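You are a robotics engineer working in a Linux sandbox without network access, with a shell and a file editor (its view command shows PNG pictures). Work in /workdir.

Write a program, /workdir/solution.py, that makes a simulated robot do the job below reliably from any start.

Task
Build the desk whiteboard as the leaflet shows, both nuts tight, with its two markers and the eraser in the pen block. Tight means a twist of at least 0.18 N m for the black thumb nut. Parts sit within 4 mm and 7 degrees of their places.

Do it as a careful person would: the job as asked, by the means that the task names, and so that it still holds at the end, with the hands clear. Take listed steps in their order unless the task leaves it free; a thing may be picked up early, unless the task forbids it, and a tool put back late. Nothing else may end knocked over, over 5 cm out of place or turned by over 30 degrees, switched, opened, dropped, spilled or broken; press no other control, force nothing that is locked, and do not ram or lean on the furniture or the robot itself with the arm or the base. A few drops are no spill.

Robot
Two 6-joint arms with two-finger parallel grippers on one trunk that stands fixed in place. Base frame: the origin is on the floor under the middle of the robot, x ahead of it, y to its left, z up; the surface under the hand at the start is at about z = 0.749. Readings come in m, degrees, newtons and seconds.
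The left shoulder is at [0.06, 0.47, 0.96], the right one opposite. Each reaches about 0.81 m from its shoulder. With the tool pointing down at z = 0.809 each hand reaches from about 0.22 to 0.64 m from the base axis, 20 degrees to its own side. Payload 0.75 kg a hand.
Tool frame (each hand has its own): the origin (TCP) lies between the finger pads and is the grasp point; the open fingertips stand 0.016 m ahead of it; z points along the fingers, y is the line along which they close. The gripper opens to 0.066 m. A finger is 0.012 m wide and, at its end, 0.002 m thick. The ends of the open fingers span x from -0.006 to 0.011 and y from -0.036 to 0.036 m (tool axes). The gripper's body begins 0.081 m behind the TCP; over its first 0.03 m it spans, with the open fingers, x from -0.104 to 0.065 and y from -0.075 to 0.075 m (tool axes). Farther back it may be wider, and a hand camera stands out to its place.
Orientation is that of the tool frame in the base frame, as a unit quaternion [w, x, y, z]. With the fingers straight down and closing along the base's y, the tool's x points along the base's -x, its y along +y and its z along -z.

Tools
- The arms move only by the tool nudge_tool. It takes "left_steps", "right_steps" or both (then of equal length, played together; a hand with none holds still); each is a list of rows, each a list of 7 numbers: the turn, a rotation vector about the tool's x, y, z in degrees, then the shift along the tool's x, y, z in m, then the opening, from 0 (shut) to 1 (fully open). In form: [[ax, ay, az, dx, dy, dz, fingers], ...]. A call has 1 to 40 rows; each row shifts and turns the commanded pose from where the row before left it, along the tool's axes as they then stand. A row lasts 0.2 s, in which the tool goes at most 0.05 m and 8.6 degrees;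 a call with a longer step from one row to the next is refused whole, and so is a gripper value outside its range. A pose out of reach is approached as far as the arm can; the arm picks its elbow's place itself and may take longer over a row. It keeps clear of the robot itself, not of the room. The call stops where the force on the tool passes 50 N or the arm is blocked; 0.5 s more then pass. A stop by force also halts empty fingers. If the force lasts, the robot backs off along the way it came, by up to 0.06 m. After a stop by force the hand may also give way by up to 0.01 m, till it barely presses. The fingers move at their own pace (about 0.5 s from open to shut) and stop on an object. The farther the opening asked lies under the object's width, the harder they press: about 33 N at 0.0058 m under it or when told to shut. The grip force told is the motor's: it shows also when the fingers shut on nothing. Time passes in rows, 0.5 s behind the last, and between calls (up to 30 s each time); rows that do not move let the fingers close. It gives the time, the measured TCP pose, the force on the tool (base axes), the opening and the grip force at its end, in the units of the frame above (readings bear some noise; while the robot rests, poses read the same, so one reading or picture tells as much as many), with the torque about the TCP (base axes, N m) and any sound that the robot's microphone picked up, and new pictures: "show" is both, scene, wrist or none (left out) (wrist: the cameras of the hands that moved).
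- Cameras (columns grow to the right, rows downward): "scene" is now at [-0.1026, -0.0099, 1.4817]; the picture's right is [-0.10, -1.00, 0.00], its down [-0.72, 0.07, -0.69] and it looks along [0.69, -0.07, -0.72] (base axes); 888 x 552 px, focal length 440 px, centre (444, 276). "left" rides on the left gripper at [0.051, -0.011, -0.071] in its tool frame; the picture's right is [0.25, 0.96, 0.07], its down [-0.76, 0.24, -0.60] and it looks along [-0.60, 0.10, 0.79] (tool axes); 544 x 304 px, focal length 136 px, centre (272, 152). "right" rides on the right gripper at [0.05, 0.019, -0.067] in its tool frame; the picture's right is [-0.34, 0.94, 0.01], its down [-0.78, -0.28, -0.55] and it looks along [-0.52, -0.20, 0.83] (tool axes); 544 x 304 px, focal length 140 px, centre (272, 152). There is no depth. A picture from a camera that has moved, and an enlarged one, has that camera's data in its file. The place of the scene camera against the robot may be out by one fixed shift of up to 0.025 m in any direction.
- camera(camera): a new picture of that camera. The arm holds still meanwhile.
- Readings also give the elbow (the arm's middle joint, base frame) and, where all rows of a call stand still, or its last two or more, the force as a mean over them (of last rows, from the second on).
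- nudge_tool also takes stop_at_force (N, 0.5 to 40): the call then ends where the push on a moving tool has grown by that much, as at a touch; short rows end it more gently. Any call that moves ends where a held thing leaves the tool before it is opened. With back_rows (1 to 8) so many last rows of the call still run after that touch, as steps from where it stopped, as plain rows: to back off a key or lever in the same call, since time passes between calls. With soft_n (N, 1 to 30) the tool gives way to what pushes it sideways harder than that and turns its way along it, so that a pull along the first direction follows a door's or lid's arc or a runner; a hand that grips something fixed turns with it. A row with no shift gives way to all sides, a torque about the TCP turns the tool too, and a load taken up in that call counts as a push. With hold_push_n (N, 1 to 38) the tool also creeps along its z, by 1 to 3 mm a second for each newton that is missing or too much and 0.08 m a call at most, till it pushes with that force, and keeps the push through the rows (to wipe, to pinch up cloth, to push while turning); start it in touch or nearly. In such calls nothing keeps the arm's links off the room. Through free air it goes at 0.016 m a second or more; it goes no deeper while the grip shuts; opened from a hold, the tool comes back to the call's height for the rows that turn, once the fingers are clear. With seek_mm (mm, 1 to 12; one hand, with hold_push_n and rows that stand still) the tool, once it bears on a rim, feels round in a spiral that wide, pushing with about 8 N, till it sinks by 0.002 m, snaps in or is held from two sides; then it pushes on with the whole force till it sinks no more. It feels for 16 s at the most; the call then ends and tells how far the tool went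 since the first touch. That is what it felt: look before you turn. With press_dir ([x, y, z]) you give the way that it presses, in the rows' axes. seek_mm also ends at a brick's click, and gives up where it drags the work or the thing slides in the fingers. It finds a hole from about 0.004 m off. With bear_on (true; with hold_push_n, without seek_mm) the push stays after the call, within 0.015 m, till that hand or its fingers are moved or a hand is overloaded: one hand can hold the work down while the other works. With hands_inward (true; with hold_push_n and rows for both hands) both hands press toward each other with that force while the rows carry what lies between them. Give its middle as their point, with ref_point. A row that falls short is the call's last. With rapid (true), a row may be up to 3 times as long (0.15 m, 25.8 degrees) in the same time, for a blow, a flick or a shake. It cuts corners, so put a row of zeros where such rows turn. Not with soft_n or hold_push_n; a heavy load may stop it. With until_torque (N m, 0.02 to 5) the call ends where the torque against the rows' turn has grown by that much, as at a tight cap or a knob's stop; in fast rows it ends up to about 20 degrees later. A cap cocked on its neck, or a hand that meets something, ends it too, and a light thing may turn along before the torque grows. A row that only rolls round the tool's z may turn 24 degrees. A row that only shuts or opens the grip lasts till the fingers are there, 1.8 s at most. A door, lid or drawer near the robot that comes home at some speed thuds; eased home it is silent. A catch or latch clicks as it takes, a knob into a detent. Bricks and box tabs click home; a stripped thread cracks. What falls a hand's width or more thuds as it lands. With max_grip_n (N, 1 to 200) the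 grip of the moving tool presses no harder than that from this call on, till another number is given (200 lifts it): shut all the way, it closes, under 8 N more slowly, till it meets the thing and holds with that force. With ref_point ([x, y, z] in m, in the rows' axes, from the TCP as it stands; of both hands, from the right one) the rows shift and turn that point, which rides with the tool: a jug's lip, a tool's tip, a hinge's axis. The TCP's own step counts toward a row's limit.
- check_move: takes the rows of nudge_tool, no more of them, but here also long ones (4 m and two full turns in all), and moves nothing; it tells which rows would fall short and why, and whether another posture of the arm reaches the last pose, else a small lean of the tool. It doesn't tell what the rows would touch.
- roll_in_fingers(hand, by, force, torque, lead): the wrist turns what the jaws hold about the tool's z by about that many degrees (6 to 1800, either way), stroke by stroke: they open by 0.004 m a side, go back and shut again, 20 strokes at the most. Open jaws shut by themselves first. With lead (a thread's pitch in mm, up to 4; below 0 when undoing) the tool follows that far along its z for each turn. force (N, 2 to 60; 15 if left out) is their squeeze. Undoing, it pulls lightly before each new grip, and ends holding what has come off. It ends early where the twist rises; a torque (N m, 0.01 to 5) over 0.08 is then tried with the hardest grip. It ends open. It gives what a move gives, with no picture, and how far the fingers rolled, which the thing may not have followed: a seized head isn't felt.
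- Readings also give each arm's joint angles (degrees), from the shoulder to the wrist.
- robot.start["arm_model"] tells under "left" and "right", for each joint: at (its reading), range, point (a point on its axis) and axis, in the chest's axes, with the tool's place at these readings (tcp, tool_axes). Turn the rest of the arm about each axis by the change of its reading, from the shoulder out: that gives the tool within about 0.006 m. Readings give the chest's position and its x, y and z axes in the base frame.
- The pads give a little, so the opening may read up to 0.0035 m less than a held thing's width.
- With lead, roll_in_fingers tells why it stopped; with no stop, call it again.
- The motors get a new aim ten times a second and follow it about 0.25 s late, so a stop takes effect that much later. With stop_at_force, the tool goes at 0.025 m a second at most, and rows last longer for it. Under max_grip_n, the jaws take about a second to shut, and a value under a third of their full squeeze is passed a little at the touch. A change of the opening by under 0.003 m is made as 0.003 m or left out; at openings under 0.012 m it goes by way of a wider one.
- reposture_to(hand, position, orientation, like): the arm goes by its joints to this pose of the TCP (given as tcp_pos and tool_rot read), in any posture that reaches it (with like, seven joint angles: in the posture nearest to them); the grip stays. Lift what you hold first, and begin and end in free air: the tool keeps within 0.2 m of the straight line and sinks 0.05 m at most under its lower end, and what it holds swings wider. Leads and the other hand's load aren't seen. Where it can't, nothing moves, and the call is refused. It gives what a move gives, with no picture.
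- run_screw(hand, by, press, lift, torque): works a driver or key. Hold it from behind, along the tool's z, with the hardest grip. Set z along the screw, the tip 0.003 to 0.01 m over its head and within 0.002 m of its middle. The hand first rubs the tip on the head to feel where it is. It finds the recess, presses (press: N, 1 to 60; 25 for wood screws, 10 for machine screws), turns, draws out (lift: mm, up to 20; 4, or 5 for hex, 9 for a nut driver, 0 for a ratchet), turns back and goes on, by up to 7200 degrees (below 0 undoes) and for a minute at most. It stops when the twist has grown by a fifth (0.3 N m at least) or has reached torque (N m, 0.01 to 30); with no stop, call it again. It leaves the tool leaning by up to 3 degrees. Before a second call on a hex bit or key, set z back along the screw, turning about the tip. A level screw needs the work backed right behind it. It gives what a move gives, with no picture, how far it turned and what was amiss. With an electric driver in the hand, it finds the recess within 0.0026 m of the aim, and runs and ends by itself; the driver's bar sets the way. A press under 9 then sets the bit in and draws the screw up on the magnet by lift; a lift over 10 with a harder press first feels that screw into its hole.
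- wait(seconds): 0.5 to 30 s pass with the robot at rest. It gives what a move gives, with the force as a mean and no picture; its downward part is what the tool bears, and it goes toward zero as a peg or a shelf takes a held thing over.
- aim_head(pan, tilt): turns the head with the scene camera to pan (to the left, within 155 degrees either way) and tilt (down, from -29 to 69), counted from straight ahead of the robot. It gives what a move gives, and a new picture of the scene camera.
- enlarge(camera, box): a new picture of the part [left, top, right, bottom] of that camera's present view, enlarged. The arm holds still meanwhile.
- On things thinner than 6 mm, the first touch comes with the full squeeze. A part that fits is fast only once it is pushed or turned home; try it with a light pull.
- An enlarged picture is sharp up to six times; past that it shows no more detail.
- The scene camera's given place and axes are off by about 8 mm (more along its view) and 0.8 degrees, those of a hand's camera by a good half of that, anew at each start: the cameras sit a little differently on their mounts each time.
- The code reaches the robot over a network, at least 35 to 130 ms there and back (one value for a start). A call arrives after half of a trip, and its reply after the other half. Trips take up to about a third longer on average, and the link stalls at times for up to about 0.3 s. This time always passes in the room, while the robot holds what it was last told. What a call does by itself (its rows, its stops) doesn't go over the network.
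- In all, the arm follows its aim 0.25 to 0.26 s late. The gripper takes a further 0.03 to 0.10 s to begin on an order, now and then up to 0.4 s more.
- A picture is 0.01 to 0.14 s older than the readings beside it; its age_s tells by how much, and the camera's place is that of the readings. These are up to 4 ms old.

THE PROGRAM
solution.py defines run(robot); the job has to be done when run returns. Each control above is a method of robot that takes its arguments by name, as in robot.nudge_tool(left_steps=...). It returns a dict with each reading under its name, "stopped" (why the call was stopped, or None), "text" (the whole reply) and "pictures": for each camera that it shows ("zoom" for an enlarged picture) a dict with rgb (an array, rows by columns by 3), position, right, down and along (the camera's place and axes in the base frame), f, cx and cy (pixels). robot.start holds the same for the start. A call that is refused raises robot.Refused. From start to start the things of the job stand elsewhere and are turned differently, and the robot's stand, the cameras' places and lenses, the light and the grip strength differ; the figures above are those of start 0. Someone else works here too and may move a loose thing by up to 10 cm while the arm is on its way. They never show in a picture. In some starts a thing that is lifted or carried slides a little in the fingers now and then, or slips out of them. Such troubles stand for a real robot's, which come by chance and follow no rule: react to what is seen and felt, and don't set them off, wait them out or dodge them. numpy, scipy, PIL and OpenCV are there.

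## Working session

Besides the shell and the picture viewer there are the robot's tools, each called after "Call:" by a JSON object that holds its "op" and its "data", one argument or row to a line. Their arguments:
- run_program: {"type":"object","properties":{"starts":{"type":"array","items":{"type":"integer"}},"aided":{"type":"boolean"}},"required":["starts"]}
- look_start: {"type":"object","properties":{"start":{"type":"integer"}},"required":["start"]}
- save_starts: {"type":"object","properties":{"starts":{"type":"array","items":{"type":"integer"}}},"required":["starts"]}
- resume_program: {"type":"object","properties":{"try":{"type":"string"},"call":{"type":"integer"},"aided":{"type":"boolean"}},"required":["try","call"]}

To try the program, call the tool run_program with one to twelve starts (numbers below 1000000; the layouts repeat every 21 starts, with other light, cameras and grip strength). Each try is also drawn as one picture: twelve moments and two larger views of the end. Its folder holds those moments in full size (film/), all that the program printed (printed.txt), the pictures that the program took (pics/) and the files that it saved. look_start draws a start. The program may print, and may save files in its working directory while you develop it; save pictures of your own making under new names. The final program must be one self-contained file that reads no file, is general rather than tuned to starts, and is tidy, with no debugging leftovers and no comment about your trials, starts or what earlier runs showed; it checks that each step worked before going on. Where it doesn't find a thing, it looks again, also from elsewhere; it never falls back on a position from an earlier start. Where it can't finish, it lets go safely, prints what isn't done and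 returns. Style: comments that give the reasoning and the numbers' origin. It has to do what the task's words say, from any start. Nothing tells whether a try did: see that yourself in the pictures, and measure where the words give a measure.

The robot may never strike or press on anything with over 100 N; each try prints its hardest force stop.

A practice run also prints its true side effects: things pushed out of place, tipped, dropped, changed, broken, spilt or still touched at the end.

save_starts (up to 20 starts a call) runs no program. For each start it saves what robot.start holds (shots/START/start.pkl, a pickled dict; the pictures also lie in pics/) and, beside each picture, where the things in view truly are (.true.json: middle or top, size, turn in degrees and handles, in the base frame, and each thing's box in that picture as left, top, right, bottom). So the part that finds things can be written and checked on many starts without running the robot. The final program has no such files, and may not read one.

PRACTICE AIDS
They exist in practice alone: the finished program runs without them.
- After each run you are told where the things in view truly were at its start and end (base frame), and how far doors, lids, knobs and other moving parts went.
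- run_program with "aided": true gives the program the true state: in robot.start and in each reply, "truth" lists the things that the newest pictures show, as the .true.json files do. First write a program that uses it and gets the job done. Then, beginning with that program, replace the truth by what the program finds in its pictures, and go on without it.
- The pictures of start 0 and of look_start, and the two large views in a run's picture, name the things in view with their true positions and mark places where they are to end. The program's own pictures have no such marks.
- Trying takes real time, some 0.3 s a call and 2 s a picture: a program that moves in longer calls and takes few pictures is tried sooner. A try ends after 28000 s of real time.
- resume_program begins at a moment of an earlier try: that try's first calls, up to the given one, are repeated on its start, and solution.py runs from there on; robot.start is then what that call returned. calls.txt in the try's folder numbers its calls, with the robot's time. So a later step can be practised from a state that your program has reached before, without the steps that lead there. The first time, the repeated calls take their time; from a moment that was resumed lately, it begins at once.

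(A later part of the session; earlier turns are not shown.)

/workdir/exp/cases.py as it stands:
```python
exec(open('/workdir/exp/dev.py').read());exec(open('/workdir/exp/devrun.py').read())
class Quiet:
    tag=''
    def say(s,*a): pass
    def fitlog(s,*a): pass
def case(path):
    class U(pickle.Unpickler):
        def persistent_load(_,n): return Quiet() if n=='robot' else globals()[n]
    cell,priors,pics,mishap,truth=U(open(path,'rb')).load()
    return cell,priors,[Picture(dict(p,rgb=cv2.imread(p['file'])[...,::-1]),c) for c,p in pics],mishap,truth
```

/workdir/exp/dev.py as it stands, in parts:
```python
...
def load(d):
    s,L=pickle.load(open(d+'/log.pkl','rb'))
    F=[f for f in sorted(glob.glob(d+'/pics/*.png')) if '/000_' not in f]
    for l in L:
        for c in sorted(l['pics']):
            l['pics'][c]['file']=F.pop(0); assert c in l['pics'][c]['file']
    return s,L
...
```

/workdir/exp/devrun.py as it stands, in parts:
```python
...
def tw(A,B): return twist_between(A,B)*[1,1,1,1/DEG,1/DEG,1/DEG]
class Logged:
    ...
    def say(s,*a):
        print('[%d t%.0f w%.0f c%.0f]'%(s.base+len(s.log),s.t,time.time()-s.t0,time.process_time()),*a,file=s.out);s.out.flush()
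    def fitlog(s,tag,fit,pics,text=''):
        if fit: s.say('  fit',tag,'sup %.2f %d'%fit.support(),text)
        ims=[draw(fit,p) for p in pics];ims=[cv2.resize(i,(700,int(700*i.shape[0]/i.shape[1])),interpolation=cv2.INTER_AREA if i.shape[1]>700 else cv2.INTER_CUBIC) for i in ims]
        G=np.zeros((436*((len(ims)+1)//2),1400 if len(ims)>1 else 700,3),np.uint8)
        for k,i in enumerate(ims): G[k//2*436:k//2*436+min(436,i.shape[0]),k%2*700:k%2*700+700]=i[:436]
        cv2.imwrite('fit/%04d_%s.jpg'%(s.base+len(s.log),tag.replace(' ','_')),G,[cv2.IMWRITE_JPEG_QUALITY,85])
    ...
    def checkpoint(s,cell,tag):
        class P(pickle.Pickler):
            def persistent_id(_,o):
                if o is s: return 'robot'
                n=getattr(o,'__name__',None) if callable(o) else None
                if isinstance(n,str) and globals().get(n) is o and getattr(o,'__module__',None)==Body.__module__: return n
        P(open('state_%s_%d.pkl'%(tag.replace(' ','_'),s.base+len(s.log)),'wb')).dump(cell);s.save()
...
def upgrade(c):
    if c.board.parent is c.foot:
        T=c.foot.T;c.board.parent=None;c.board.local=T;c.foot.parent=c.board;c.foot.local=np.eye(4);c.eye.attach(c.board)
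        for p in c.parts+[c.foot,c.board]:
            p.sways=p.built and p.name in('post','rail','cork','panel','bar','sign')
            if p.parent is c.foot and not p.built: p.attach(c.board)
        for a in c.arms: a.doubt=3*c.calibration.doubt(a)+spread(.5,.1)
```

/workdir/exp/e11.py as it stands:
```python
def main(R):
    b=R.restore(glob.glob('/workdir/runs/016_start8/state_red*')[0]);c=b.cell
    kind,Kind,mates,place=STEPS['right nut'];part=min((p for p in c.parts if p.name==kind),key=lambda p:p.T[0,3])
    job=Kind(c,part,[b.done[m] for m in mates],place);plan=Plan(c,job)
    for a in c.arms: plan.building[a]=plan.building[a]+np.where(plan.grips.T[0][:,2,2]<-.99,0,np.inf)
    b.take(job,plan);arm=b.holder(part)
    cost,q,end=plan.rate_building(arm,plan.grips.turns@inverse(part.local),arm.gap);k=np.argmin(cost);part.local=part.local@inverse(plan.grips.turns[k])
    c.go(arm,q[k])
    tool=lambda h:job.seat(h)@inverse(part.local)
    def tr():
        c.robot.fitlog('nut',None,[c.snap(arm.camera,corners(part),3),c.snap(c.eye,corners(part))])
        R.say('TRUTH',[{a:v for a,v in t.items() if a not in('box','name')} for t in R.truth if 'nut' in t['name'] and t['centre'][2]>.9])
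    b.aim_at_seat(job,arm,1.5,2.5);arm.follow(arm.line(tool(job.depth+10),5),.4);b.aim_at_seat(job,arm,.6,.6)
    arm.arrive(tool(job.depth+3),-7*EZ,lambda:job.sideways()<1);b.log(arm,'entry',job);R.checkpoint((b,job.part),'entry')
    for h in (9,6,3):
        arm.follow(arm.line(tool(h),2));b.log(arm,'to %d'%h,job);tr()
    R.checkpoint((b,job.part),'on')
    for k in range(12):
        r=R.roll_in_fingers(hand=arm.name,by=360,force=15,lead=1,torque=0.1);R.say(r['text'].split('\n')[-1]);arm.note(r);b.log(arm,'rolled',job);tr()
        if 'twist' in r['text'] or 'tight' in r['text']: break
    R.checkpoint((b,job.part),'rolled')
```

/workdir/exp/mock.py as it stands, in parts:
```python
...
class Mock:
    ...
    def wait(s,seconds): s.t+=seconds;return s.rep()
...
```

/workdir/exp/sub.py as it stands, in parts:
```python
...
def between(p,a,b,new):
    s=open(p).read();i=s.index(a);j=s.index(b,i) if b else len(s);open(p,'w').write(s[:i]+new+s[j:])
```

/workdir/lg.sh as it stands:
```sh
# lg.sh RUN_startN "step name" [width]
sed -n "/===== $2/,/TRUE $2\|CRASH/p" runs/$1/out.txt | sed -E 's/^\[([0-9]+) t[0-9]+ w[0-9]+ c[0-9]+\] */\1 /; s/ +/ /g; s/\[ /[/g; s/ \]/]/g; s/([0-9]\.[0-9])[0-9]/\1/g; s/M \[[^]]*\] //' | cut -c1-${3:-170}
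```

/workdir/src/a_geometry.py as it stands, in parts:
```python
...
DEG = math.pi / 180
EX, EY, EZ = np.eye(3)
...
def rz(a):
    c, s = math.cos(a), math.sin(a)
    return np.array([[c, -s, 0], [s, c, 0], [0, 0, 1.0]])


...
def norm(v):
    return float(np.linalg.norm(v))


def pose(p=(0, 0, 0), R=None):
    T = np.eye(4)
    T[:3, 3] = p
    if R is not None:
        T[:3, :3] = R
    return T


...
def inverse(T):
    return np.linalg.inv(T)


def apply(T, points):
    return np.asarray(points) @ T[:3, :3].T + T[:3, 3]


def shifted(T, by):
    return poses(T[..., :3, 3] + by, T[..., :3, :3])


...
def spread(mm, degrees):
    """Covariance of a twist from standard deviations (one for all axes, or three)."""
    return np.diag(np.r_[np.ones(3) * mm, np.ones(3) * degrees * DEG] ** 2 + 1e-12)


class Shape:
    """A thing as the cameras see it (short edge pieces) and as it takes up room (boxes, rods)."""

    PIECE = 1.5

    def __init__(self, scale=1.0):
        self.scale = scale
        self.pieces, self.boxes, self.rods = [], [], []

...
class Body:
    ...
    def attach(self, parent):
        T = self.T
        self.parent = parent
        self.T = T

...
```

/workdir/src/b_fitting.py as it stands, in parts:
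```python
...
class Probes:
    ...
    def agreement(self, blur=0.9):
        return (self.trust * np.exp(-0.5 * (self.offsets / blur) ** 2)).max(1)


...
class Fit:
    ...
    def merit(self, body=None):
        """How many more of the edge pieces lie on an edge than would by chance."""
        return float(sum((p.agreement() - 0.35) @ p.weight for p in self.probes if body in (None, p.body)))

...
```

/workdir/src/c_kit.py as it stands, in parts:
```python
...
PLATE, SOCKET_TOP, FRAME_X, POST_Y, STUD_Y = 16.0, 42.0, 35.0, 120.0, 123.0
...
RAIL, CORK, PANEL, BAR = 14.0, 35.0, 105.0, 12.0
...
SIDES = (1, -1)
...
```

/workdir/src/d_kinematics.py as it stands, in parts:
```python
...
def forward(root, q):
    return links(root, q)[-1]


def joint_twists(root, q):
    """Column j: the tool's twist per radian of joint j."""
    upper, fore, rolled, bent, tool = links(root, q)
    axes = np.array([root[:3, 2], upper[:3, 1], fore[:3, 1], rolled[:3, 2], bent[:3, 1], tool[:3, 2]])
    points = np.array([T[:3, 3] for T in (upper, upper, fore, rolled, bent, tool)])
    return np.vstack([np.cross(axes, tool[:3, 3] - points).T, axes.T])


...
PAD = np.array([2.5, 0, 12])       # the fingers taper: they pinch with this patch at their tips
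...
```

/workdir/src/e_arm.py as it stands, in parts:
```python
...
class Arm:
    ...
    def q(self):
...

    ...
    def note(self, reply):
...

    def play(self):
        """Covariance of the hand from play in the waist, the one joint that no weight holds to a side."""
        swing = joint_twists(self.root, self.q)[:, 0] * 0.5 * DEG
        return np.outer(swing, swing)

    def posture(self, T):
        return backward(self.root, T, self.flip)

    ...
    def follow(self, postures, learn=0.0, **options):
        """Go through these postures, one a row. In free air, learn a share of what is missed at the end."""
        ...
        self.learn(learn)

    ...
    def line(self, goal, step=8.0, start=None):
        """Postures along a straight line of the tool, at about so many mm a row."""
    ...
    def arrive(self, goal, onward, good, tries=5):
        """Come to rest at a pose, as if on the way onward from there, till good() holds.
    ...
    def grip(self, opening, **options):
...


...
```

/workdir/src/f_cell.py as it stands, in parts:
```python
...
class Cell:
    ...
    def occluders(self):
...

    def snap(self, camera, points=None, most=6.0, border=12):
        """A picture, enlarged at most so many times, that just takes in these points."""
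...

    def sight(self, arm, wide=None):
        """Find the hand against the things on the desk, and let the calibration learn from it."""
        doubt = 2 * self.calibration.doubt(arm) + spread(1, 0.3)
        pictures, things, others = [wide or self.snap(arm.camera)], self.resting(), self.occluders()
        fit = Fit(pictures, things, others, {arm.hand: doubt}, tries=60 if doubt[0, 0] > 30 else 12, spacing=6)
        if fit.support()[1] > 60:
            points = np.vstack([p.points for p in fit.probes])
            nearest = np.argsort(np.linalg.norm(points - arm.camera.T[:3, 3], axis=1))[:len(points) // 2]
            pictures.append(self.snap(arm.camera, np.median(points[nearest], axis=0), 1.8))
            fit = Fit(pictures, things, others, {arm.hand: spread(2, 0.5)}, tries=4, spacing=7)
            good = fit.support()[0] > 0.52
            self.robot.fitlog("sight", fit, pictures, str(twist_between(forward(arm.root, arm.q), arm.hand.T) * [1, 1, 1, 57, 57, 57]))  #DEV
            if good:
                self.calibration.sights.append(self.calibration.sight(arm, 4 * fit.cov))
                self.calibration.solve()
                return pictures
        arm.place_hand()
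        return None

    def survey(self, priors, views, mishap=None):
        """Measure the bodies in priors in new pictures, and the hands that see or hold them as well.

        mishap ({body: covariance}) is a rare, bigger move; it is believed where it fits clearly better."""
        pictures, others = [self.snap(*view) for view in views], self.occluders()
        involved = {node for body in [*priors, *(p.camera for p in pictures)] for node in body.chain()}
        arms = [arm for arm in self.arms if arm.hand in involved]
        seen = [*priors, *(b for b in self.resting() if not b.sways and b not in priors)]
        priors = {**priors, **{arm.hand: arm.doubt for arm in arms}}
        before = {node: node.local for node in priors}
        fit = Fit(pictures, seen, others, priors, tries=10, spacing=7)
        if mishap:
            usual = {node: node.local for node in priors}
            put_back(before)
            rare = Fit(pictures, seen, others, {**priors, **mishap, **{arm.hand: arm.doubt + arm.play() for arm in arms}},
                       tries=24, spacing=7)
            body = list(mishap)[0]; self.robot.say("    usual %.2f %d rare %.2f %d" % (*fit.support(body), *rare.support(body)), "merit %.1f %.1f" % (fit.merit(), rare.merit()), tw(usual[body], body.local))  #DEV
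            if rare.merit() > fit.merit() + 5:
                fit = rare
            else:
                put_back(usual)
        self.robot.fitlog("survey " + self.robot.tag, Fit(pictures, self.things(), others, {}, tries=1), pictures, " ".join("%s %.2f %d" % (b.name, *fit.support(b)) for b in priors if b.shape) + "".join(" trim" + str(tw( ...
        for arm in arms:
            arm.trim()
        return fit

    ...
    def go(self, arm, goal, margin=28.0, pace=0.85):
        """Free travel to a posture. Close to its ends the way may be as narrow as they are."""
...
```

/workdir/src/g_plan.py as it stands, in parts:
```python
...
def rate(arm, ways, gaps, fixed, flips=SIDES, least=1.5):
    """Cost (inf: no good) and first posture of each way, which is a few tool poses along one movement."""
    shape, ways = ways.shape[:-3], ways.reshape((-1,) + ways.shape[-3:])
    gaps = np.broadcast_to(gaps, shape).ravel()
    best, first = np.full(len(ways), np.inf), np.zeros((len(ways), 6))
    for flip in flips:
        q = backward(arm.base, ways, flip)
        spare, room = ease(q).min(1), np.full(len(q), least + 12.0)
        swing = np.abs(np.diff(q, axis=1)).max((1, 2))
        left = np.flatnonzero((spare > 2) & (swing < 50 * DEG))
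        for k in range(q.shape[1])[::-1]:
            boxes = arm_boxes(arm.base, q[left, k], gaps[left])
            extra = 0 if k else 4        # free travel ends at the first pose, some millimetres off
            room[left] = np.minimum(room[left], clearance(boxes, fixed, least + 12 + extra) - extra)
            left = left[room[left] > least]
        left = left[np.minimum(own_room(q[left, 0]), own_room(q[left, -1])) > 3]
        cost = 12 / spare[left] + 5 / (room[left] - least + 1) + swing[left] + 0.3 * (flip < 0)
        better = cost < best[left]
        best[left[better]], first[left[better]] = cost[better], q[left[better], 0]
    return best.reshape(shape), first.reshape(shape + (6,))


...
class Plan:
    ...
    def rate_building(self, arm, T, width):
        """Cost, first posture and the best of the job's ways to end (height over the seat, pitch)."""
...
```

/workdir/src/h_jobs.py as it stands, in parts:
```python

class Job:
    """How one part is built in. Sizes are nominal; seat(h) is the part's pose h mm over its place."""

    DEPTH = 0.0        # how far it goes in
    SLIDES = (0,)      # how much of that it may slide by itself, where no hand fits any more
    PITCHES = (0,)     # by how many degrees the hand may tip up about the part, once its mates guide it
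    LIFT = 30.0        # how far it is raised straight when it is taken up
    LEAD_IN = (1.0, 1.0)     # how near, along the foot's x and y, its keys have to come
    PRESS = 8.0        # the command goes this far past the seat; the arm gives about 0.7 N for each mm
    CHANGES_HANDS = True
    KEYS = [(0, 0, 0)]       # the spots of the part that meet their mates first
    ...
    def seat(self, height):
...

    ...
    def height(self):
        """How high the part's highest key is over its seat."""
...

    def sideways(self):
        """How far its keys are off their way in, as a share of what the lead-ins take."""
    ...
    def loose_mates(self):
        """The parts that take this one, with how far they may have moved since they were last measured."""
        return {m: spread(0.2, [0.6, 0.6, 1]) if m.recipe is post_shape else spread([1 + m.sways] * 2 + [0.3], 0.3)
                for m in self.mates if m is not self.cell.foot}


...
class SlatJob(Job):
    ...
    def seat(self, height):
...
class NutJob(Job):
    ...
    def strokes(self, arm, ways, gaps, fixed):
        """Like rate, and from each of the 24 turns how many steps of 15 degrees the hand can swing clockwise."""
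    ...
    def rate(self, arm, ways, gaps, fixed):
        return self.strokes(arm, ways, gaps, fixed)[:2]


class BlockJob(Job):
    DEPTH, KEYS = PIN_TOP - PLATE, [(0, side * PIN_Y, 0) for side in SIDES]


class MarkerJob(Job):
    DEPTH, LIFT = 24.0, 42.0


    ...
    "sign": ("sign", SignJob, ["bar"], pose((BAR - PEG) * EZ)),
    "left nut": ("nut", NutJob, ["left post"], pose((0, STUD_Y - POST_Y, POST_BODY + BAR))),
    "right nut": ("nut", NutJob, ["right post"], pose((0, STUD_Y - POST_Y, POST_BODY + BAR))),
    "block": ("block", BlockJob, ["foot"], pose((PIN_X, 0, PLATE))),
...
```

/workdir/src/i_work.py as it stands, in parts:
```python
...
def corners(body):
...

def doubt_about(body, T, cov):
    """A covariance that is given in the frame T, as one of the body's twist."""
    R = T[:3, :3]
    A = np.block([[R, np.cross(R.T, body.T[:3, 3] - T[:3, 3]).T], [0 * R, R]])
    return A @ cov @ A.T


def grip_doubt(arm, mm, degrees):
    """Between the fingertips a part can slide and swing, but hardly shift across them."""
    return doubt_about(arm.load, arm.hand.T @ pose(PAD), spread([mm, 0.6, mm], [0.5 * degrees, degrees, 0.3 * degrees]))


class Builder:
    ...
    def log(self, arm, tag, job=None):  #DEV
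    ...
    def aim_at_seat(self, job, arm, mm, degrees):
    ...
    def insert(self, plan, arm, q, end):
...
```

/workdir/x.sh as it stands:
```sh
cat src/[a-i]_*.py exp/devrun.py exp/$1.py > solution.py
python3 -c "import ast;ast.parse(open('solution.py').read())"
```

Call:
{"op": "resume_program", "data": {
  "try": "016_start1",
  "call": 76,
  "aided": true
}}

```text
start 1: the program ran to its end; ended at 189 s after 60 calls; force stops 0; side effects: none; picture: runs/019_start1/film.png
truly, at the start (base frame, m): grooved post middle [0.583, 0.321, 0.854], turned 177.0 degrees; grooved post middle [0.533, 0.315, 0.854], turned 179.0 degrees; cross rail middle [0.525, 0.256, 0.767], turned 1.0 degrees; cork strip middle [0.502, -0.267, 0.768], turned 179.0 degrees; cross rail middle [0.524, 0.212, 0.767], turned -177.0 degrees; white panel middle [0.49, -0.328, 0.801], turned 17.0 degrees; top bar middle [0.518, 0.177, 0.766], turned -174.0 degrees; yellow sign middle [0.561, -0.397, 0.76], turned 22.0 degrees; pen block middle [0.403, 0.007, 0.765], turned 100.0 degrees; slim blue marker middle [0.397, 0.318, 0.808], turned -75.0 degrees; slim red marker middle [0.458, 0.316, 0.808], turned 166.0 degrees; green eraser middle [0.588, -0.216, 0.766], turned 119.0 degrees; black thumb nut middle [0.46, -0.072, 0.758], turned 75.0 degrees; black thumb nut middle [0.471, 0.034, 0.758], turned -40.0 degrees; framing board middle [0.508, -0.014, 0.76], turned -91.0 degrees; memo board foot middle [0.564, -0.015, 0.771], turned -91.0 degrees
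truly, at the end (base frame, m): grooved post middle [0.583, 0.321, 0.854], turned 177.0 degrees; grooved post middle [0.533, 0.315, 0.854], turned 179.0 degrees; cross rail middle [0.525, 0.256, 0.767], turned 1.0 degrees; cork strip middle [0.502, -0.267, 0.768], turned 179.0 degrees; cross rail middle [0.524, 0.212, 0.767], turned -177.0 degrees; white panel middle [0.49, -0.328, 0.801], turned 17.0 degrees; top bar middle [0.518, 0.177, 0.766], turned -174.0 degrees; yellow sign middle [0.561, -0.397, 0.76], turned 22.0 degrees; pen block middle [0.403, 0.007, 0.765], turned 100.0 degrees; slim blue marker middle [0.397, 0.318, 0.808], turned -75.0 degrees; slim red marker middle [0.458, 0.316, 0.808], turned 166.0 degrees; green eraser middle [0.588, -0.216, 0.766], turned 119.0 degrees; black thumb nut middle [0.46, -0.072, 0.758], turned 75.0 degrees; black thumb nut middle [0.471, 0.034, 0.758], turned -40.0 degrees; memo board foot middle [0.564, -0.015, 0.771], turned -91.0 degrees
```

```bash
cd /workdir && cut -d' ' -f5- runs/019_start1/out.txt | tr -s ' ' | cut -c1-170
```

```text
l [-28.6 39.8 46.5 -90.7 73.9 -82.4] [0.7 1.3 0.5 0. 0.1 0.2] 0.75 206 total [ -0.7 -12. -3.1 0.8 -3.5 1.9]
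l [-28.6 43.9 39.3 -90.8 74.2 -82.1] [ 1.2 2. 0.7 -0. 0.1 0.2] 0.74 203 total [ -0.1 -11.6 -2.3 0.6 -3.4 2. ]
l [-28.6 47.5 32.8 -90.8 74.2 -82.1] [1. 2. 0.4 0.1 0. 0.2] 0.74 200 total [ -0.2 -11.9 -2.1 0.6 -3.3 2.2]
l [-28.8 51. 26.3 -90.7 74. -82.2] [ 5.7 6.2 0.6 0.1 -0.1 0.6] 0.74 191 total [ 4.5 -7.9 -1.3 0.4 -3.4 2.7]
l [-28.7 54.8 19.3 -90.6 74.1 -82.9] [12.2 11.2 0.8 -0. -0.3 1.2] 0.74 181 total [11.1 -3. -0.5 0.2 -3.5 3.4]
l [ -28.7 25.7 46.6 -1.8 98.9 -162.7] [ 1.2 0.6 0.5 0. 0.1 -0.1] 0.77 400 total [ 6.9 -10.3 4. 0.4 -3.8 -3.4]
l [ -28.7 30.6 38.1 -1.8 99.3 -162.8] [ 0.9 0.7 0.6 0.1 0. -0.1] 0.77 401 total [ 6.2 -10.7 4.7 0.5 -4. -3.3]
l [ -28.7 33.4 32.8 -1.8 99.2 -162.8] [-0. 0.7 0.7 0.1 -0. -0.1] 0.78 418 total [ 5. -10.9 5.3 0.6 -4. -3.2]
l [ -28.9 37.2 26.1 -1.8 99.3 -162.9] [ 2.3 4.1 0.4 0.1 -0.1 0.2] 0.75 437 total [ 6.8 -7.8 5.5 0.6 -4.1 -2.8]
l [ -28.8 40.5 20. -1.8 99.4 -162.8] [ 7.9 9.9 0.6 0. -0.2 0.8] 0.73 461 total [12.1 -2.1 6.2 0.6 -4.3 -2.1]
l [-48.6 38.7 46.2 87.2 74. 107.7] [ 2. 0.4 1.3 -0.1 0.2 0. ] 0.72 159 total [ -2.7 -22.1 10.3 3.5 -0.6 -4.2]
l [-48.6 45. 37.9 87.1 73.8 108. ] [ 2.3 1. 0.8 -0.1 0.3 0.2] 0.77 127 total [ -3. -21.6 10.2 3.4 -0.6 -4. ]
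l [-48.6 48.1 32.5 87.4 73.9 107.5] [ 2.2 0.9 0.6 -0.1 0.2 0.1] 0.76 105 total [ -3.5 -21.5 10.2 3.5 -0.7 -3.9]
l [-48.6 52.2 25. 87.2 73.9 108.1] [ 1.7 1.1 0.4 -0.2 0.4 0.2] 0.79 82 total [ -4.4 -21. 10.6 3.6 -0.7 -3.7]
l [-48.9 54.6 20.7 87.3 74. 107.5] [ 5.2 5. 0.5 -0.1 0.1 0.4] 0.82 61 total [ -1.3 -16.8 11. 3.7 -1. -3.3]
r [35.6 39.9 46.1 89.3 69.2 70.1] [ 0.1 -0.5 0.6 0. 0. 0. ] 0.66 235 total [ 1.1 -5.6 -0.9 -0.4 -0.2 1.2]
r [35.6 43.9 39.1 89.8 69.1 69.3] [ 0.8 -1.2 1.1 0.1 0.2 0.1] 0.67 225 total [ 1.7 -6.5 -0.7 -0.5 -0.1 1.2]
r [35.6 47. 33.5 89.9 69.1 69.2] [ 1.3 -1.5 1.2 0.1 0.2 0.1] 0.66 223 total [ 2.1 -6.9 -1. -0.5 -0.1 1.2]
r [35.7 49.6 28.7 89.9 69.1 68.8] [ 1.4 -1.4 1. 0. 0.1 0.2] 0.66 209 total [ 2.3 -6.8 -1.5 -0.6 -0.2 1.3]
r [35.7 52.7 23.3 90.2 69. 68.2] [ 1.9 -1.5 1.2 0.1 0.2 0.3] 0.67 184 total [ 2.7 -7.1 -1.6 -0.6 -0.2 1.3]
r [ 50.7 39.4 46.9 -88.2 69. -111.1] [-0.2 0.2 0.4 -0. -0.1 0. ] 0.80 51 total [ 2.7 -11. 2.2 0.5 -0.8 -2.5]
r [ 50.6 44.2 38.5 -88.7 69. -110.7] [-0.1 -0.2 0.6 0. -0.2 -0.1] 0.80 34 total [ 2.6 -11.7 1.9 0.6 -0.8 -2.7]
r [ 50.7 47.2 33.1 -88.7 69. -110.6] [-0.3 -0.3 0.9 -0. -0.3 -0.1] 0.80 27 total [ 2.4 -12. 1.9 0.6 -0.8 -2.7]
r [ 50.7 50.4 27.4 -88.9 69. -110.2] [-1.3 0.2 1. -0.1 -0.3 0. ] 0.77 20 total [ 1.3 -11.7 1.7 0.6 -0.7 -2.5]
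r [ 50.7 54.1 20.3 -88.8 69. -111. ] [-2.3 1.2 1.1 -0.1 -0.3 0.2] 0.76 19 total [ 0.2 -11. 1.3 0.6 -0.7 -2.4]
```

```bash
cd /workdir
sed -n 68,80p src/d_kinematics.py; sh lg.sh 016_start1 "cork" | cut -c1-170 | grep "^24[0-3]"; cat > /tmp/t.py <<'E'
exec(open('/workdir/exp/cases.py').read())
def get(n):
    cell,priors,pics,mishap,truth=case(glob.glob('/workdir/data/cases/*start%s*.pkl'%n)[0]);upgrade(cell);arm=[a for a in cell.arms if a.load][0]
    for b in priors:
        if b.built: priors[b]=spread(0.2, [0.6, 0.6, 1])
    it=iter(pics*9);cell.snap=lambda *a:next(it);return cell,priors,pics,mishap,arm
cell,priors,pics,mishap,arm=get('1_0238');cell.survey(priors,[(p.camera,) for p in pics],mishap);G=arm.load.local
cell,priors,pics,mishap,arm=get('1_0233');print('true slide',tw(pose(PAD),G@inverse(arm.load.local)@pose(PAD)))
f=cell.survey(priors,[(p.camera,) for p in pics],mishap);print(f.merit(),[(round(sum((p.agreement()-.35)@p.weight for p in f.probes if p.picture is q and p.body is arm.load))) for q in pics])
cell,priors,pics,mishap,arm=get('1_0233');arm.load.local=G
f=cell.survey(priors,[(p.camera,) for p in pics]);print(f.merit(),[(round(sum((p.agreement()-.35)@p.weight for p in f.probes if p.picture is q and p.body is arm.load))) for q in pics],tw(G,arm.load.local))
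E
OMP_NUM_THREADS=1 python3 /tmp/t.py
```

```text
def slack(q):
    """Degrees to spare before a joint's end, a straight elbow or a wrist over the waist."""
    spare = np.minimum(q - LOW, HIGH - q).min(-1) / DEG
    return np.minimum(spare, np.minimum((q[..., 2] - CRANK) / DEG - 10, (reach(q) - 90) / 5))


def ease(q):
    """The same, for postures to work in: there the wrist may not be straight either."""
    return np.minimum(slack(q), np.abs(q[..., 4]) / DEG - 8)


# ----------------------------------------------------------------------------
# Room. Everything is a set of boxes (middles, axes, half sizes).
242 usual 0.6 295 rare 0.8 283 merit 58.1 77.0 [5.1 0.1 2.6 3.3 -2.0 1.8]
242 fit survey near sup 0.7 724 cork 0.8 283 post 0.7 260 post 0.7 196 trim[0.4 -0.0 0.2 0.1 -0.0 -0.0]
242 slid [5.8 -0.0 1.7 3.3 -2.5 1.8] mates [0.0 0. 0.2 -0.0 0.4 -0.2] [-0.0 -0.1 -0.0 -0.0 -0.1 -0.0]
243 arrive [0.7 1.4 0.1 0.1 -0.2 -0.1] bias [0.0 -0.0 0.0 0.0 -0.0 0.0]
true slide [-10.59  -0.2   -1.93   2.96  -2.23   1.73]
151.12484651555303 [15, 21, 4, 12]
124.78964835279311 [10, 2, 20, -6] [ 0.4  -0.01  0.03  0.75  0.19  0.27]
```

```bash
cd /workdir && cat > /tmp/t.py <<'E'
import pickle
s,L=pickle.load(open('runs/016_start1/log.pkl','rb'))
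for l in L[230:243]: print(l['n'],l['name'],l['args'].get('camera',''),l['r'].get('t'),l['r'].get('left_tcp_pos'),l['r'].get('left_finger_gap'),[(t['centre'],t['yaw'],t['tilt']) for t in l['r'].get('truth',[]) if 'cork' in t['name']])
E
python3 /tmp/t.py
```

```text
231 enlarge scene None None None [([0.394, 0.031, 1.101], -176.0, 47)]
232 nudge_tool  370.1 [0.5798, 0.1152, 1.0376] 0.0316 [([0.6, 0.109, 1.054], 22.0, 112)]
233 nudge_tool  376.9 [0.6061, 0.0264, 0.9973] 0.0316 [([0.599, -0.021, 0.995], -89.0, 1)]
234 camera left None None None [([0.599, -0.021, 0.995], -89.0, 1)]
235 enlarge left None None None [([0.599, -0.021, 0.995], -89.0, 1)]
236 enlarge scene None None None [([0.599, -0.021, 0.992], -89.0, 2)]
237 enlarge scene None None None [([0.599, -0.021, 0.992], -89.0, 2)]
238 nudge_tool  380.1 [0.6045, 0.0242, 0.9793] 0.0316 [([0.597, -0.023, 0.977], -89.0, 1)]
239 camera left None None None [([0.597, -0.023, 0.977], -89.0, 1)]
240 enlarge left None None None [([0.597, -0.023, 0.977], -89.0, 1)]
241 enlarge scene None None None [([0.597, -0.023, 0.977], -89.0, 1)]
242 enlarge scene None None None [([0.597, -0.023, 0.977], -89.0, 1)]
243 nudge_tool  383.1 [0.6061, 0.0323, 0.9736] 0.0316 [([0.596, -0.014, 0.97], -92.0, 3)]
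```

```bash
cd /workdir
python3 - <<'E'
import sys;sys.path.insert(0,'exp');from sub import *
between('src/e_arm.py','    def play(self):','    def posture','''    def play(self):
        """Covariance of the hand from the waist: its zero error fades as the elbow straightens from 35 degrees."""
        fade = np.clip((40 - self.q[2] / DEG) / 20, 0, 1)
        swing = joint_twists(self.root, self.q)[:, 0] * (0.05 * DEG + 0.7 * fade * abs(self.zero[0]))
        return np.outer(swing, swing)

''')
sub('src/f_cell.py','''{**priors, **mishap, **{arm.hand: arm.doubt + arm.play() for arm in arms}},
                       tries=24''','''{**priors, **mishap}, tries=24''')
sub('src/f_cell.py','arm.hand: arm.doubt for','arm.hand: arm.doubt + arm.play() for')
sub('src/f_cell.py','''        pictures, others = [self.snap(*view) for view in views], self.occluders()
''','''        pictures, others = self.still_pictures(views), self.occluders()
''')
sub('src/f_cell.py','''    def sight(self, arm, wide=None):''','''    def read_arms(self):
        """Read both arms anew; tells how far a hand has moved since its last reading."""
        before, reply = [arm.hand.T for arm in self.arms], self.robot.wait(seconds=0.5)
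        for arm in self.arms:
            arm.note(reply)
        return max(norm((T - arm.hand.T)[:3, 3]) for T, arm in zip(before, self.arms))

    def still_pictures(self, views):
        # A joint that sticks may give way by millimetres seconds later; the pictures then don't belong together.
        for _ in range(3):
            pictures = [self.snap(*view) for view in views]
            if self.read_arms() < 0.5:
                break
            self.robot.say("    crept")  #DEV
        return pictures

    def sight(self, arm, wide=None):''')
sub('src/g_plan.py','''        cost = 12 / spare[left] +''','''        stretch = np.maximum(38 - q[left, :, 2].min(1) / DEG, 0) / 3
        cost = stretch + 12 / spare[left] +''')
s=open('src/i_work.py').read();i=s.index('def doubt_about');j=s.index('def grip_doubt');d=s[i:j]
open('src/i_work.py','w').write(s[:i]+s[j:]);sub('src/a_geometry.py','class Shape:',d+'class Shape:')
sub('src/h_jobs.py','''        return self.strokes(arm, ways, gaps, fixed)[:2]
''','''        return self.strokes(arm, ways, gaps, fixed)[:2]

    def loose_mates(self):
        # The stud itself is small and shiny, but the bar goes where it goes.
        post, bar = self.mates
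        holes = apply(bar.T, self.cell.scale * np.array([(0, side * STUD_Y, BAR) for side in SIDES]))
        bar.T = shifted(bar.T, min(self.seat(0)[:3, 3] - holes, key=norm))
        bar.attach(post)
        return {post: POST_PLAY, bar: doubt_about(bar, self.seat(0), spread(0.4, [0.5, 0.5, 1]))}
''')
sub('src/h_jobs.py','{m: spread(0.2, [0.6, 0.6, 1]) if','{m: POST_PLAY if')
sub('src/h_jobs.py','\n\nclass Job:','\n\nPOST_PLAY = spread(0.2, [0.6, 0.6, 1])      # a post leans in its socket, by up to 3 mm at its top\n\n\nclass Job:')
sub('src/h_jobs.py','NutJob, ["left post"]','NutJob, ["left post", "bar"]');sub('src/h_jobs.py','NutJob, ["right post"]','NutJob, ["right post", "bar"]')
sub('exp/e11.py','c=b.cell\n','c=b.cell;upgrade(c)\n')
between('exp/e11.py',"    cost,q,end=",None,'''    cost,q,end=plan.rate_building(arm,plan.grips.turns@inverse(part.local),arm.gap);k=np.argmin(cost);part.local=part.local@inverse(plan.grips.turns[k])
    c.go(arm,q[k]);R.say('q',q[k]/DEG,cost[k])
    tool=lambda h,a=0:job.seat(h)@pose(R=rz(-a*DEG))@inverse(part.local)
    def tr():
        c.robot.fitlog('nut',None,[c.snap(arm.camera,corners(part),3),c.snap(c.eye,corners(part))])
        R.say('TRUTH',[[t[a] for a in ('centre','yaw','tilt','foot_top_z')] for t in R.truth if 'nut' in t['name'] and t['centre'][2]>.9])
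    b.aim_at_seat(job,arm,1.5,2.5);arm.follow(arm.line(tool(job.depth+10),5),.4);b.aim_at_seat(job,arm,.6,.6)
    arm.arrive(tool(job.depth+3),-7*EZ,lambda:job.sideways()<1);b.log(arm,'entry',job);R.checkpoint((b,job),'entry')
    for h in (9,5):
        arm.follow(arm.line(tool(h),2));b.log(arm,'to %d'%h,job);tr()
    for a in (60,120,180,225):
        arm.follow([arm.posture(tool(5,x)) for x in np.linspace(a-52,a,8)]);b.log(arm,'turn %d'%a,job);tr()
    R.checkpoint((b,job),'turned')
''')
E
sh x.sh e11
```

```text
(no output)
```

Call:
{"op": "resume_program", "data": {
  "try": "016_start8",
  "call": 515,
  "aided": true
}}

```text
start 8: the program ran to its end; ended at 840 s after 48 calls; force stops 0; side effects: mb nut1 is still touched; picture: runs/020_start8/film.png
truly, at the start (base frame, m): grooved post middle [0.511, 0.18, 0.866], turned 174.0 degrees; grooved post middle [0.432, 0.188, 0.866], turned 174.0 degrees; cross rail middle [0.406, 0.13, 0.774], turned 163.0 degrees; cork strip middle [0.351, -0.426, 0.774], turned 174.0 degrees; cross rail middle [0.408, 0.083, 0.774], turned -9.0 degrees; white panel middle [0.344, -0.491, 0.809], turned 174.0 degrees; top bar middle [0.409, 0.022, 0.773], turned 179.0 degrees; yellow sign middle [0.33, -0.097, 0.775], turned -86.0 degrees; pen block middle [0.281, -0.123, 0.771], turned 84.0 degrees; slim blue marker middle [0.352, 0.196, 0.817], turned -72.0 degrees; slim red marker middle [0.288, 0.202, 0.817], turned 151.0 degrees; green eraser middle [0.292, -0.374, 0.773], turned -43.0 degrees; black thumb nut middle [0.514, -0.28, 0.764], turned 138.0 degrees; black thumb nut middle [0.318, -0.222, 0.764], turned -16.0 degrees; memo board foot middle [0.437, -0.164, 0.778], turned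 -96.0 degrees; framing board middle [0.377, -0.158, 0.766], turned -96.0 degrees
truly, at the end (base frame, m): grooved post middle [0.46, -0.286, 0.884], turned -98.0 degrees; grooved post middle [0.484, -0.047, 0.882], turned 84.0 degrees; cross rail middle [0.472, -0.166, 0.806], turned -96.0 degrees; cork strip middle [0.472, -0.166, 0.83], turned -96.0 degrees; cross rail middle [0.472, -0.167, 0.854], turned -96.0 degrees; white panel middle [0.472, -0.166, 0.914], turned 84.0 degrees; top bar middle [0.472, -0.166, 0.974], turned -96.0 degrees; yellow sign middle [0.473, -0.166, 0.988], turned -97.0 degrees; pen block middle [0.402, -0.16, 0.787], turned -96.0 degrees; slim blue marker middle [0.408, -0.104, 0.833], turned 7.0 degrees; slim red marker middle [0.404, -0.144, 0.833], turned 67.0 degrees; green eraser middle [0.398, -0.199, 0.805], turned 85.0 degrees; black thumb nut middle [0.515, -0.28, 0.764], turned 138.0 degrees; black thumb nut middle [0.459, -0.288, 0.993], turned -156.0 degrees; memo board foot middle [0.437, -0.164, 0.778], turned -96.0 degrees; framing board middle [0.378, -0.158, 0.766], turned -96.0 degrees
truly, parts that move: plus key slides from 0 (shut) to 2 (open) mm: -0 at the start, -0 to -0 on the way, -0 at the end; equals key slides from 0 (shut) to 2 (open) mm: -0 at the start, -0 to -0 on the way, -0 at the end; zero key slides from 0 (shut) to 2 (open) mm: -0 at the start, -0 to -0 on the way, -0 at the end
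```

```bash
cd /workdir && cut -d' ' -f1,5- runs/020_start8/out.txt | tr -s ' ' | grep -v "arrive\|pre err\|near err" | cut -c1-170; ls runs/020_start8/fit runs/020_start8/*.pkl | tr '\n' ' '
```

```text
[515 plan nut direct [ inf 3.64] take 1.4 build [inf 2.2] best 3.6 right [ 1.25 -2.17 21.48] z [-0. 0. -1.] y [0.87 0.5 0. ]
[521 crept
[524 fit survey take sup 0.67 389 nut 0.73 90 trim[-0.13 0.2 0.82 0.05 0.01 -0.05]
[524 moved [ 0.01 0.08 -0.17 -0.07 -0.12 -0.06]
[526 at err [-0.4 -1.05 1.17 0.07 -0.06 0. ] F [2. 1. 4.] M [-0.23 0.24 0. ] gap 40.5
[527 shut on 25.9 err [-0.7 -1.24 0.57 0. 0.02 -0. ] F [-2. -2. 4.] M [ 0.24 -0.22 -0.01] gap 24.9
[528 lifted err [-0.27 0.55 -0.63 -0.19 0.15 -0.06] F [-1. 1. -8.] M [ 0.17 -0.28 0.07] gap 24.9
[531 usual 0.62 51 rare 0.63 51 merit 11.8 12.0 [ 0.01 -0.03 -0.1 0.15 -0.11 0.22]
[531 fit survey held sup 0.66 455 nut 0.62 51 trim[ 0.27 -0.14 0.44 0.03 0.12 -0.04]
[531 slid [-0.32 -1.32 -0.02 0.32 -1.57 0.05]
[532 q [ 25.74 17.36 70.04 -2.15 94.05 -73.48] 2.2077296332782654
[536 usual 0.52 92 rare 0.52 91 merit 160.8 158.1 [ 0.55 0.35 -0.45 -0.65 1.18 0.01]
[536 fit survey held sup 0.69 539 nut 0.52 92 post 0.75 77 bar 0.86 237 trim[-0.61 0.3 0.3 0.08 -0.07 -0.09]
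[536 slid [-0.05 -0. 0.5 0.45 1.24 0.03] mates [-0. -0.16 0.01 1.01 -0.33 0.1 ] [-0.97 -1.35 0.52 0. -0.31 0.09]
[541 usual 0.53 92 rare 0.55 91 merit 159.8 161.6 [ 0.5 0.24 -0.44 -0.51 1.04 -0.03]
[541 fit survey held sup 0.70 520 nut 0.53 92 post 0.84 69 bar 0.87 220 trim[-0.57 0.02 0.61 0.03 -0.05 -0.09]
[541 slid [ 0.13 0.02 -0.12 -0.06 0.34 0. ] mates [-0.05 -0.07 0.02 0.02 0.08 -0.15] [ 0.25 -0.03 -0.25 -0.08 0.02 -0.05]
[545 entry err [ 0.21 -0.54 2.16 -0.03 0.01 -0.06] F [1. 1. 4.] M [-0.18 0.17 -0.02] gap 24.9 h 16.1 keys [ 0.26 -0.52 0. ]
[546 to 9 err [ 0.04 -0.53 0.16 -0.09 0.24 -0.07] F [3. 1. 5.] M [-0.26 0.22 0. ] gap 24.9 h 9.2 keys [ 0. -0.57 0. ]
[548 TRUTH [[[0.46, -0.291, 0.997], 69.0, 1, [0.99, 1.005]]]
[549 to 5 err [ 1.52 0.24 -0.47 0.05 -0.02 -0.08] F [3. 2. 4.] M [-0.12 0.1 0.02] gap 24.9 h 4.5 keys [1.49 0.42 0. ]
[551 TRUTH [[[0.462, -0.29, 0.993], 69.0, 1, [0.985, 1.001]]]
[552 turn 60 err [ 1.97 -0.61 -1.07 -0.17 0.15 -0.22] F [ 9. 5. -1.] M [-0.19 -0.25 0.03] gap 24.9 h 3.9 keys [ 1.97 -0.46 0. ]
[554 TRUTH [[[0.461, -0.29, 0.992], 9.0, 1, [0.984, 1.0]]]
[555 turn 120 err [ 0.21 -1.54 -1.26 -0.2 0.39 -0.04] F [16. 6. 2.] M [-0.02 0.22 0. ] gap 24.9 h 3.7 keys [ 0.23 -1.61 0. ]
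[557 TRUTH [[[0.46, -0.291, 0.992], -51.0, 0, [0.985, 1.0]]]
[558 turn 180 err [-0.9 -0.03 -1.58 -0.06 0.27 0.07] F [13. 5. 2.] M [-0.03 0.3 0.01] gap 24.9 h 3.4 keys [-0.99 -0.16 0. ]
[560 TRUTH [[[0.459, -0.289, 0.992], -111.0, 0, [0.984, 0.999]]]
[561 turn 225 err [-1.46 1.3 0.08 -0.09 0.21 0.08] F [ 3. 1. -2.] M [0.13 0.09 0.02] gap 24.9 h 5.1 keys [-1.67 1.09 0. ]
[563 TRUTH [[[0.459, -0.288, 0.993], -156.0, 0, [0.986, 1.001]]]
runs/020_start8/log.pkl runs/020_start8/state_entry_545.pkl runs/020_start8/state_turned_563.pkl  runs/020_start8/fit: 0524_survey_take.jpg 0531_survey_held.jpg 0536_survey_held.jpg 0541_survey_held.jpg 0548_nut.jpg 0551_nut.jpg 0554_nut.jpg 0557_nut.jpg 0560_nut.jpg 0563_nut.jpg 
```

```bash
cd /workdir && python3 - <<'E'
import sys;sys.path.insert(0,'exp');from sub import *
between('exp/e11.py',"    def tr():","    b.aim_at",'''    def tr():
        c.robot.fitlog('nut',None,[c.snap(c.eye,corners(part))])
        R.say('TRUTH',[[t[a] for a in ('centre','yaw','tilt')] for t in R.truth if t['name'][-3:] in('nut','ost') and t['centre'][2]>.85 and t['centre'][1]<-.2])
''')
between('exp/e11.py',"    for h in (9,5):",None,'''    for h in (6,2,-1):
        arm.follow(arm.line(tool(h),2));b.log(arm,'to %d'%h,job)
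    tr();h=job.height();arm.follow(arm.line(tool(h),2));arm.grip(36);tr()
    for n in range(9):
        arm.grip(0)
        for a in (75,150,225):
            arm.follow([arm.posture(tool(h-1,x)) for x in np.linspace(a-67.5,a,10)]);e=tw(forward(arm.root,arm.planned),arm.hand.T)
            if a==225 or e[5]>1: b.log(arm,'turn %d'%(a+225*n),job);tr()
            if e[5]>1: break
        if e[5]>1: break
        arm.grip(36);h=max(h-.6,0);arm.follow([arm.posture(tool(h,x)) for x in np.linspace(217,0,28)])
    arm.follow(arm.line(arm.hand.T));arm.grip(36);tr()
''')
E
sh x.sh e11
```

```text
(no output)
```

Call:
{"op": "resume_program", "data": {
  "try": "016_start8",
  "call": 515,
  "aided": true
}}

```text
start 8: the program ran to its end; ended at 990 s after 101 calls; force stops 0; side effects: none; picture: runs/021_start8/film.png
truly, at the start (base frame, m): grooved post middle [0.511, 0.18, 0.866], turned 174.0 degrees; grooved post middle [0.432, 0.188, 0.866], turned 174.0 degrees; cross rail middle [0.406, 0.13, 0.774], turned 163.0 degrees; cork strip middle [0.351, -0.426, 0.774], turned 174.0 degrees; cross rail middle [0.408, 0.083, 0.774], turned -9.0 degrees; white panel middle [0.344, -0.491, 0.809], turned 174.0 degrees; top bar middle [0.409, 0.022, 0.773], turned 179.0 degrees; yellow sign middle [0.33, -0.097, 0.775], turned -86.0 degrees; pen block middle [0.281, -0.123, 0.771], turned 84.0 degrees; slim blue marker middle [0.352, 0.196, 0.817], turned -72.0 degrees; slim red marker middle [0.288, 0.202, 0.817], turned 151.0 degrees; green eraser middle [0.292, -0.374, 0.773], turned -43.0 degrees; black thumb nut middle [0.514, -0.28, 0.764], turned 138.0 degrees; black thumb nut middle [0.318, -0.222, 0.764], turned -16.0 degrees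; memo board foot middle [0.437, -0.164, 0.778], turned -96.0 degrees; framing board middle [0.377, -0.158, 0.766], turned -96.0 degrees
truly, at the end (base frame, m): grooved post middle [0.46, -0.287, 0.882], turned -98.0 degrees; grooved post middle [0.484, -0.047, 0.882], turned 84.0 degrees; cross rail middle [0.472, -0.166, 0.806], turned -96.0 degrees; cork strip middle [0.472, -0.166, 0.83], turned -96.0 degrees; cross rail middle [0.472, -0.167, 0.854], turned -96.0 degrees; white panel middle [0.473, -0.167, 0.914], turned 84.0 degrees; top bar middle [0.473, -0.167, 0.973], turned -96.0 degrees; yellow sign middle [0.473, -0.167, 0.987], turned -96.0 degrees; pen block middle [0.402, -0.16, 0.787], turned -96.0 degrees; slim blue marker middle [0.408, -0.104, 0.833], turned 7.0 degrees; slim red marker middle [0.404, -0.144, 0.833], turned 67.0 degrees; green eraser middle [0.398, -0.199, 0.805], turned 85.0 degrees; black thumb nut middle [0.515, -0.28, 0.764], turned 138.0 degrees; black thumb nut middle [0.46, -0.29, 0.987], turned -153.0 degrees; memo board foot middle [0.437, -0.164, 0.778], turned -96.0 degrees; framing board middle [0.378, -0.158, 0.766], turned -96.0 degrees
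truly, parts that move: plus key slides from 0 (shut) to 2 (open) mm: -0 at the start, -0 to -0 on the way, -0 at the end; equals key slides from 0 (shut) to 2 (open) mm: -0 at the start, -0 to -0 on the way, -0 at the end; zero key slides from 0 (shut) to 2 (open) mm: -0 at the start, -0 to -0 on the way, -0 at the end
```

```bash
cd /workdir && cut -d' ' -f1,5- runs/021_start8/out.txt | tr -s ' ' | sed -n '/entry/,$p' | sed 's/keys.*//' | cut -c1-150
```

```text
[543 entry err [-0.28 -0.3 -1.18 -0.17 0.09 -0.06] F [-3. -1. 1.] M [ 0.2 -0.14 0.02] gap 24.9 h 12.8 
[544 to 6 err [-0.87 -0.7 -0.08 -0.27 0.33 -0.09] F [3. 1. 4.] M [-0.07 0.31 0. ] gap 24.9 h 5.9 
[545 to 2 err [ 0.84 -0.41 1.73 -0.02 -0.17 -0.16] F [ 9. 5. 12.] M [-0.19 0.37 0. ] gap 24.9 h 3.7 
[546 to -1 err [ 0.19 -0.61 4.74 0.1 -0.47 -0.1 ] F [ 8. 4. 14.] M [-0.22 0.53 0.03] gap 24.9 h 3.7 
[547 TRUTH [[[0.46, -0.287, 0.882], -96.0, 0], [[0.46, -0.291, 0.992], 68.0, 0]]
[550 TRUTH [[[0.46, -0.287, 0.882], -96.0, 0], [[0.46, -0.29, 0.992], 68.0, 0]]
[554 turn 225 err [-2.03 -0.27 1.95 0.12 -0.09 0.38] F [13. 6. 5.] M [-0.03 0.46 0.01] gap 24.9 h 4.7 
[555 TRUTH [[[0.459, -0.287, 0.882], -98.0, 1], [[0.458, -0.29, 0.992], -156.0, 1]]
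[561 turn 450 err [-0.39 0.42 -0.07 -0.1 -0.08 0.17] F [8. 3. 0.] M [ 0.21 -0.22 0.02] gap 24.3 h 2.1 
[562 TRUTH [[[0.46, -0.286, 0.882], -98.0, 0], [[0.46, -0.29, 0.991], -21.0, 0]]
[568 turn 675 err [-0.82 0.53 1.06 -0.02 -0.03 0.16] F [9. 3. 0.] M [ 0.26 -0.38 0.03] gap 24.9 h 2.6 
[569 TRUTH [[[0.46, -0.287, 0.882], -98.0, 0], [[0.459, -0.29, 0.991], 115.0, 0]]
[575 turn 900 err [-0.7 -0.03 2.79 0.08 -0.03 -0.04] F [7. 3. 0.] M [ 0.27 -0.43 -0.02] gap 24.3 h 3.7 
[576 TRUTH [[[0.46, -0.287, 0.883], -98.0, 0], [[0.459, -0.29, 0.991], -110.0, 0]]
[582 turn 1125 err [-0.53 -0.21 3.21 0.2 -0.15 0.27] F [10. 4. -1.] M [ 0. -0.23 0.04] gap 24.9 h 3.6 
[583 TRUTH [[[0.46, -0.287, 0.882], -98.0, 0], [[0.459, -0.29, 0.989], 25.0, 0]]
[589 turn 1350 err [-0.6 -0.53 2.89 0.21 -0.15 0.05] F [10. 4. 0.] M [ 0.23 -0.38 -0.02] gap 24.3 h 2.6 
[590 TRUTH [[[0.46, -0.287, 0.882], -98.0, 0], [[0.459, -0.29, 0.989], 161.0, 0]]
[596 turn 1575 err [-0.87 -1. 4.08 0.21 -0.11 -0.08] F [ 6. 1. -3.] M [ 0.26 -0.38 0.02] gap 24.9 h 3.2 
[597 TRUTH [[[0.46, -0.287, 0.882], -98.0, 1], [[0.459, -0.291, 0.988], -64.0, 0]]
[603 turn 1800 err [-1.05 -0.58 4.75 0.09 -0.27 0.03] F [16. 6. 1.] M [-0.02 0.12 0.04] gap 24.3 h 3.8 
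[604 TRUTH [[[0.46, -0.287, 0.883], -98.0, 0], [[0.459, -0.291, 0.988], 71.0, 0]]
[610 turn 2025 err [-1.34 -0.47 5.08 0.25 -0.22 0.32] F [ 7. 3. -4.] M [ 0.24 -0.28 0.04] gap 24.6 h 4.1 
[611 TRUTH [[[0.46, -0.287, 0.882], -98.0, 0], [[0.459, -0.29, 0.987], -153.0, 0]]
[616 TRUTH [[[0.46, -0.287, 0.882], -98.0, 0], [[0.46, -0.29, 0.987], -153.0, 0]]
```

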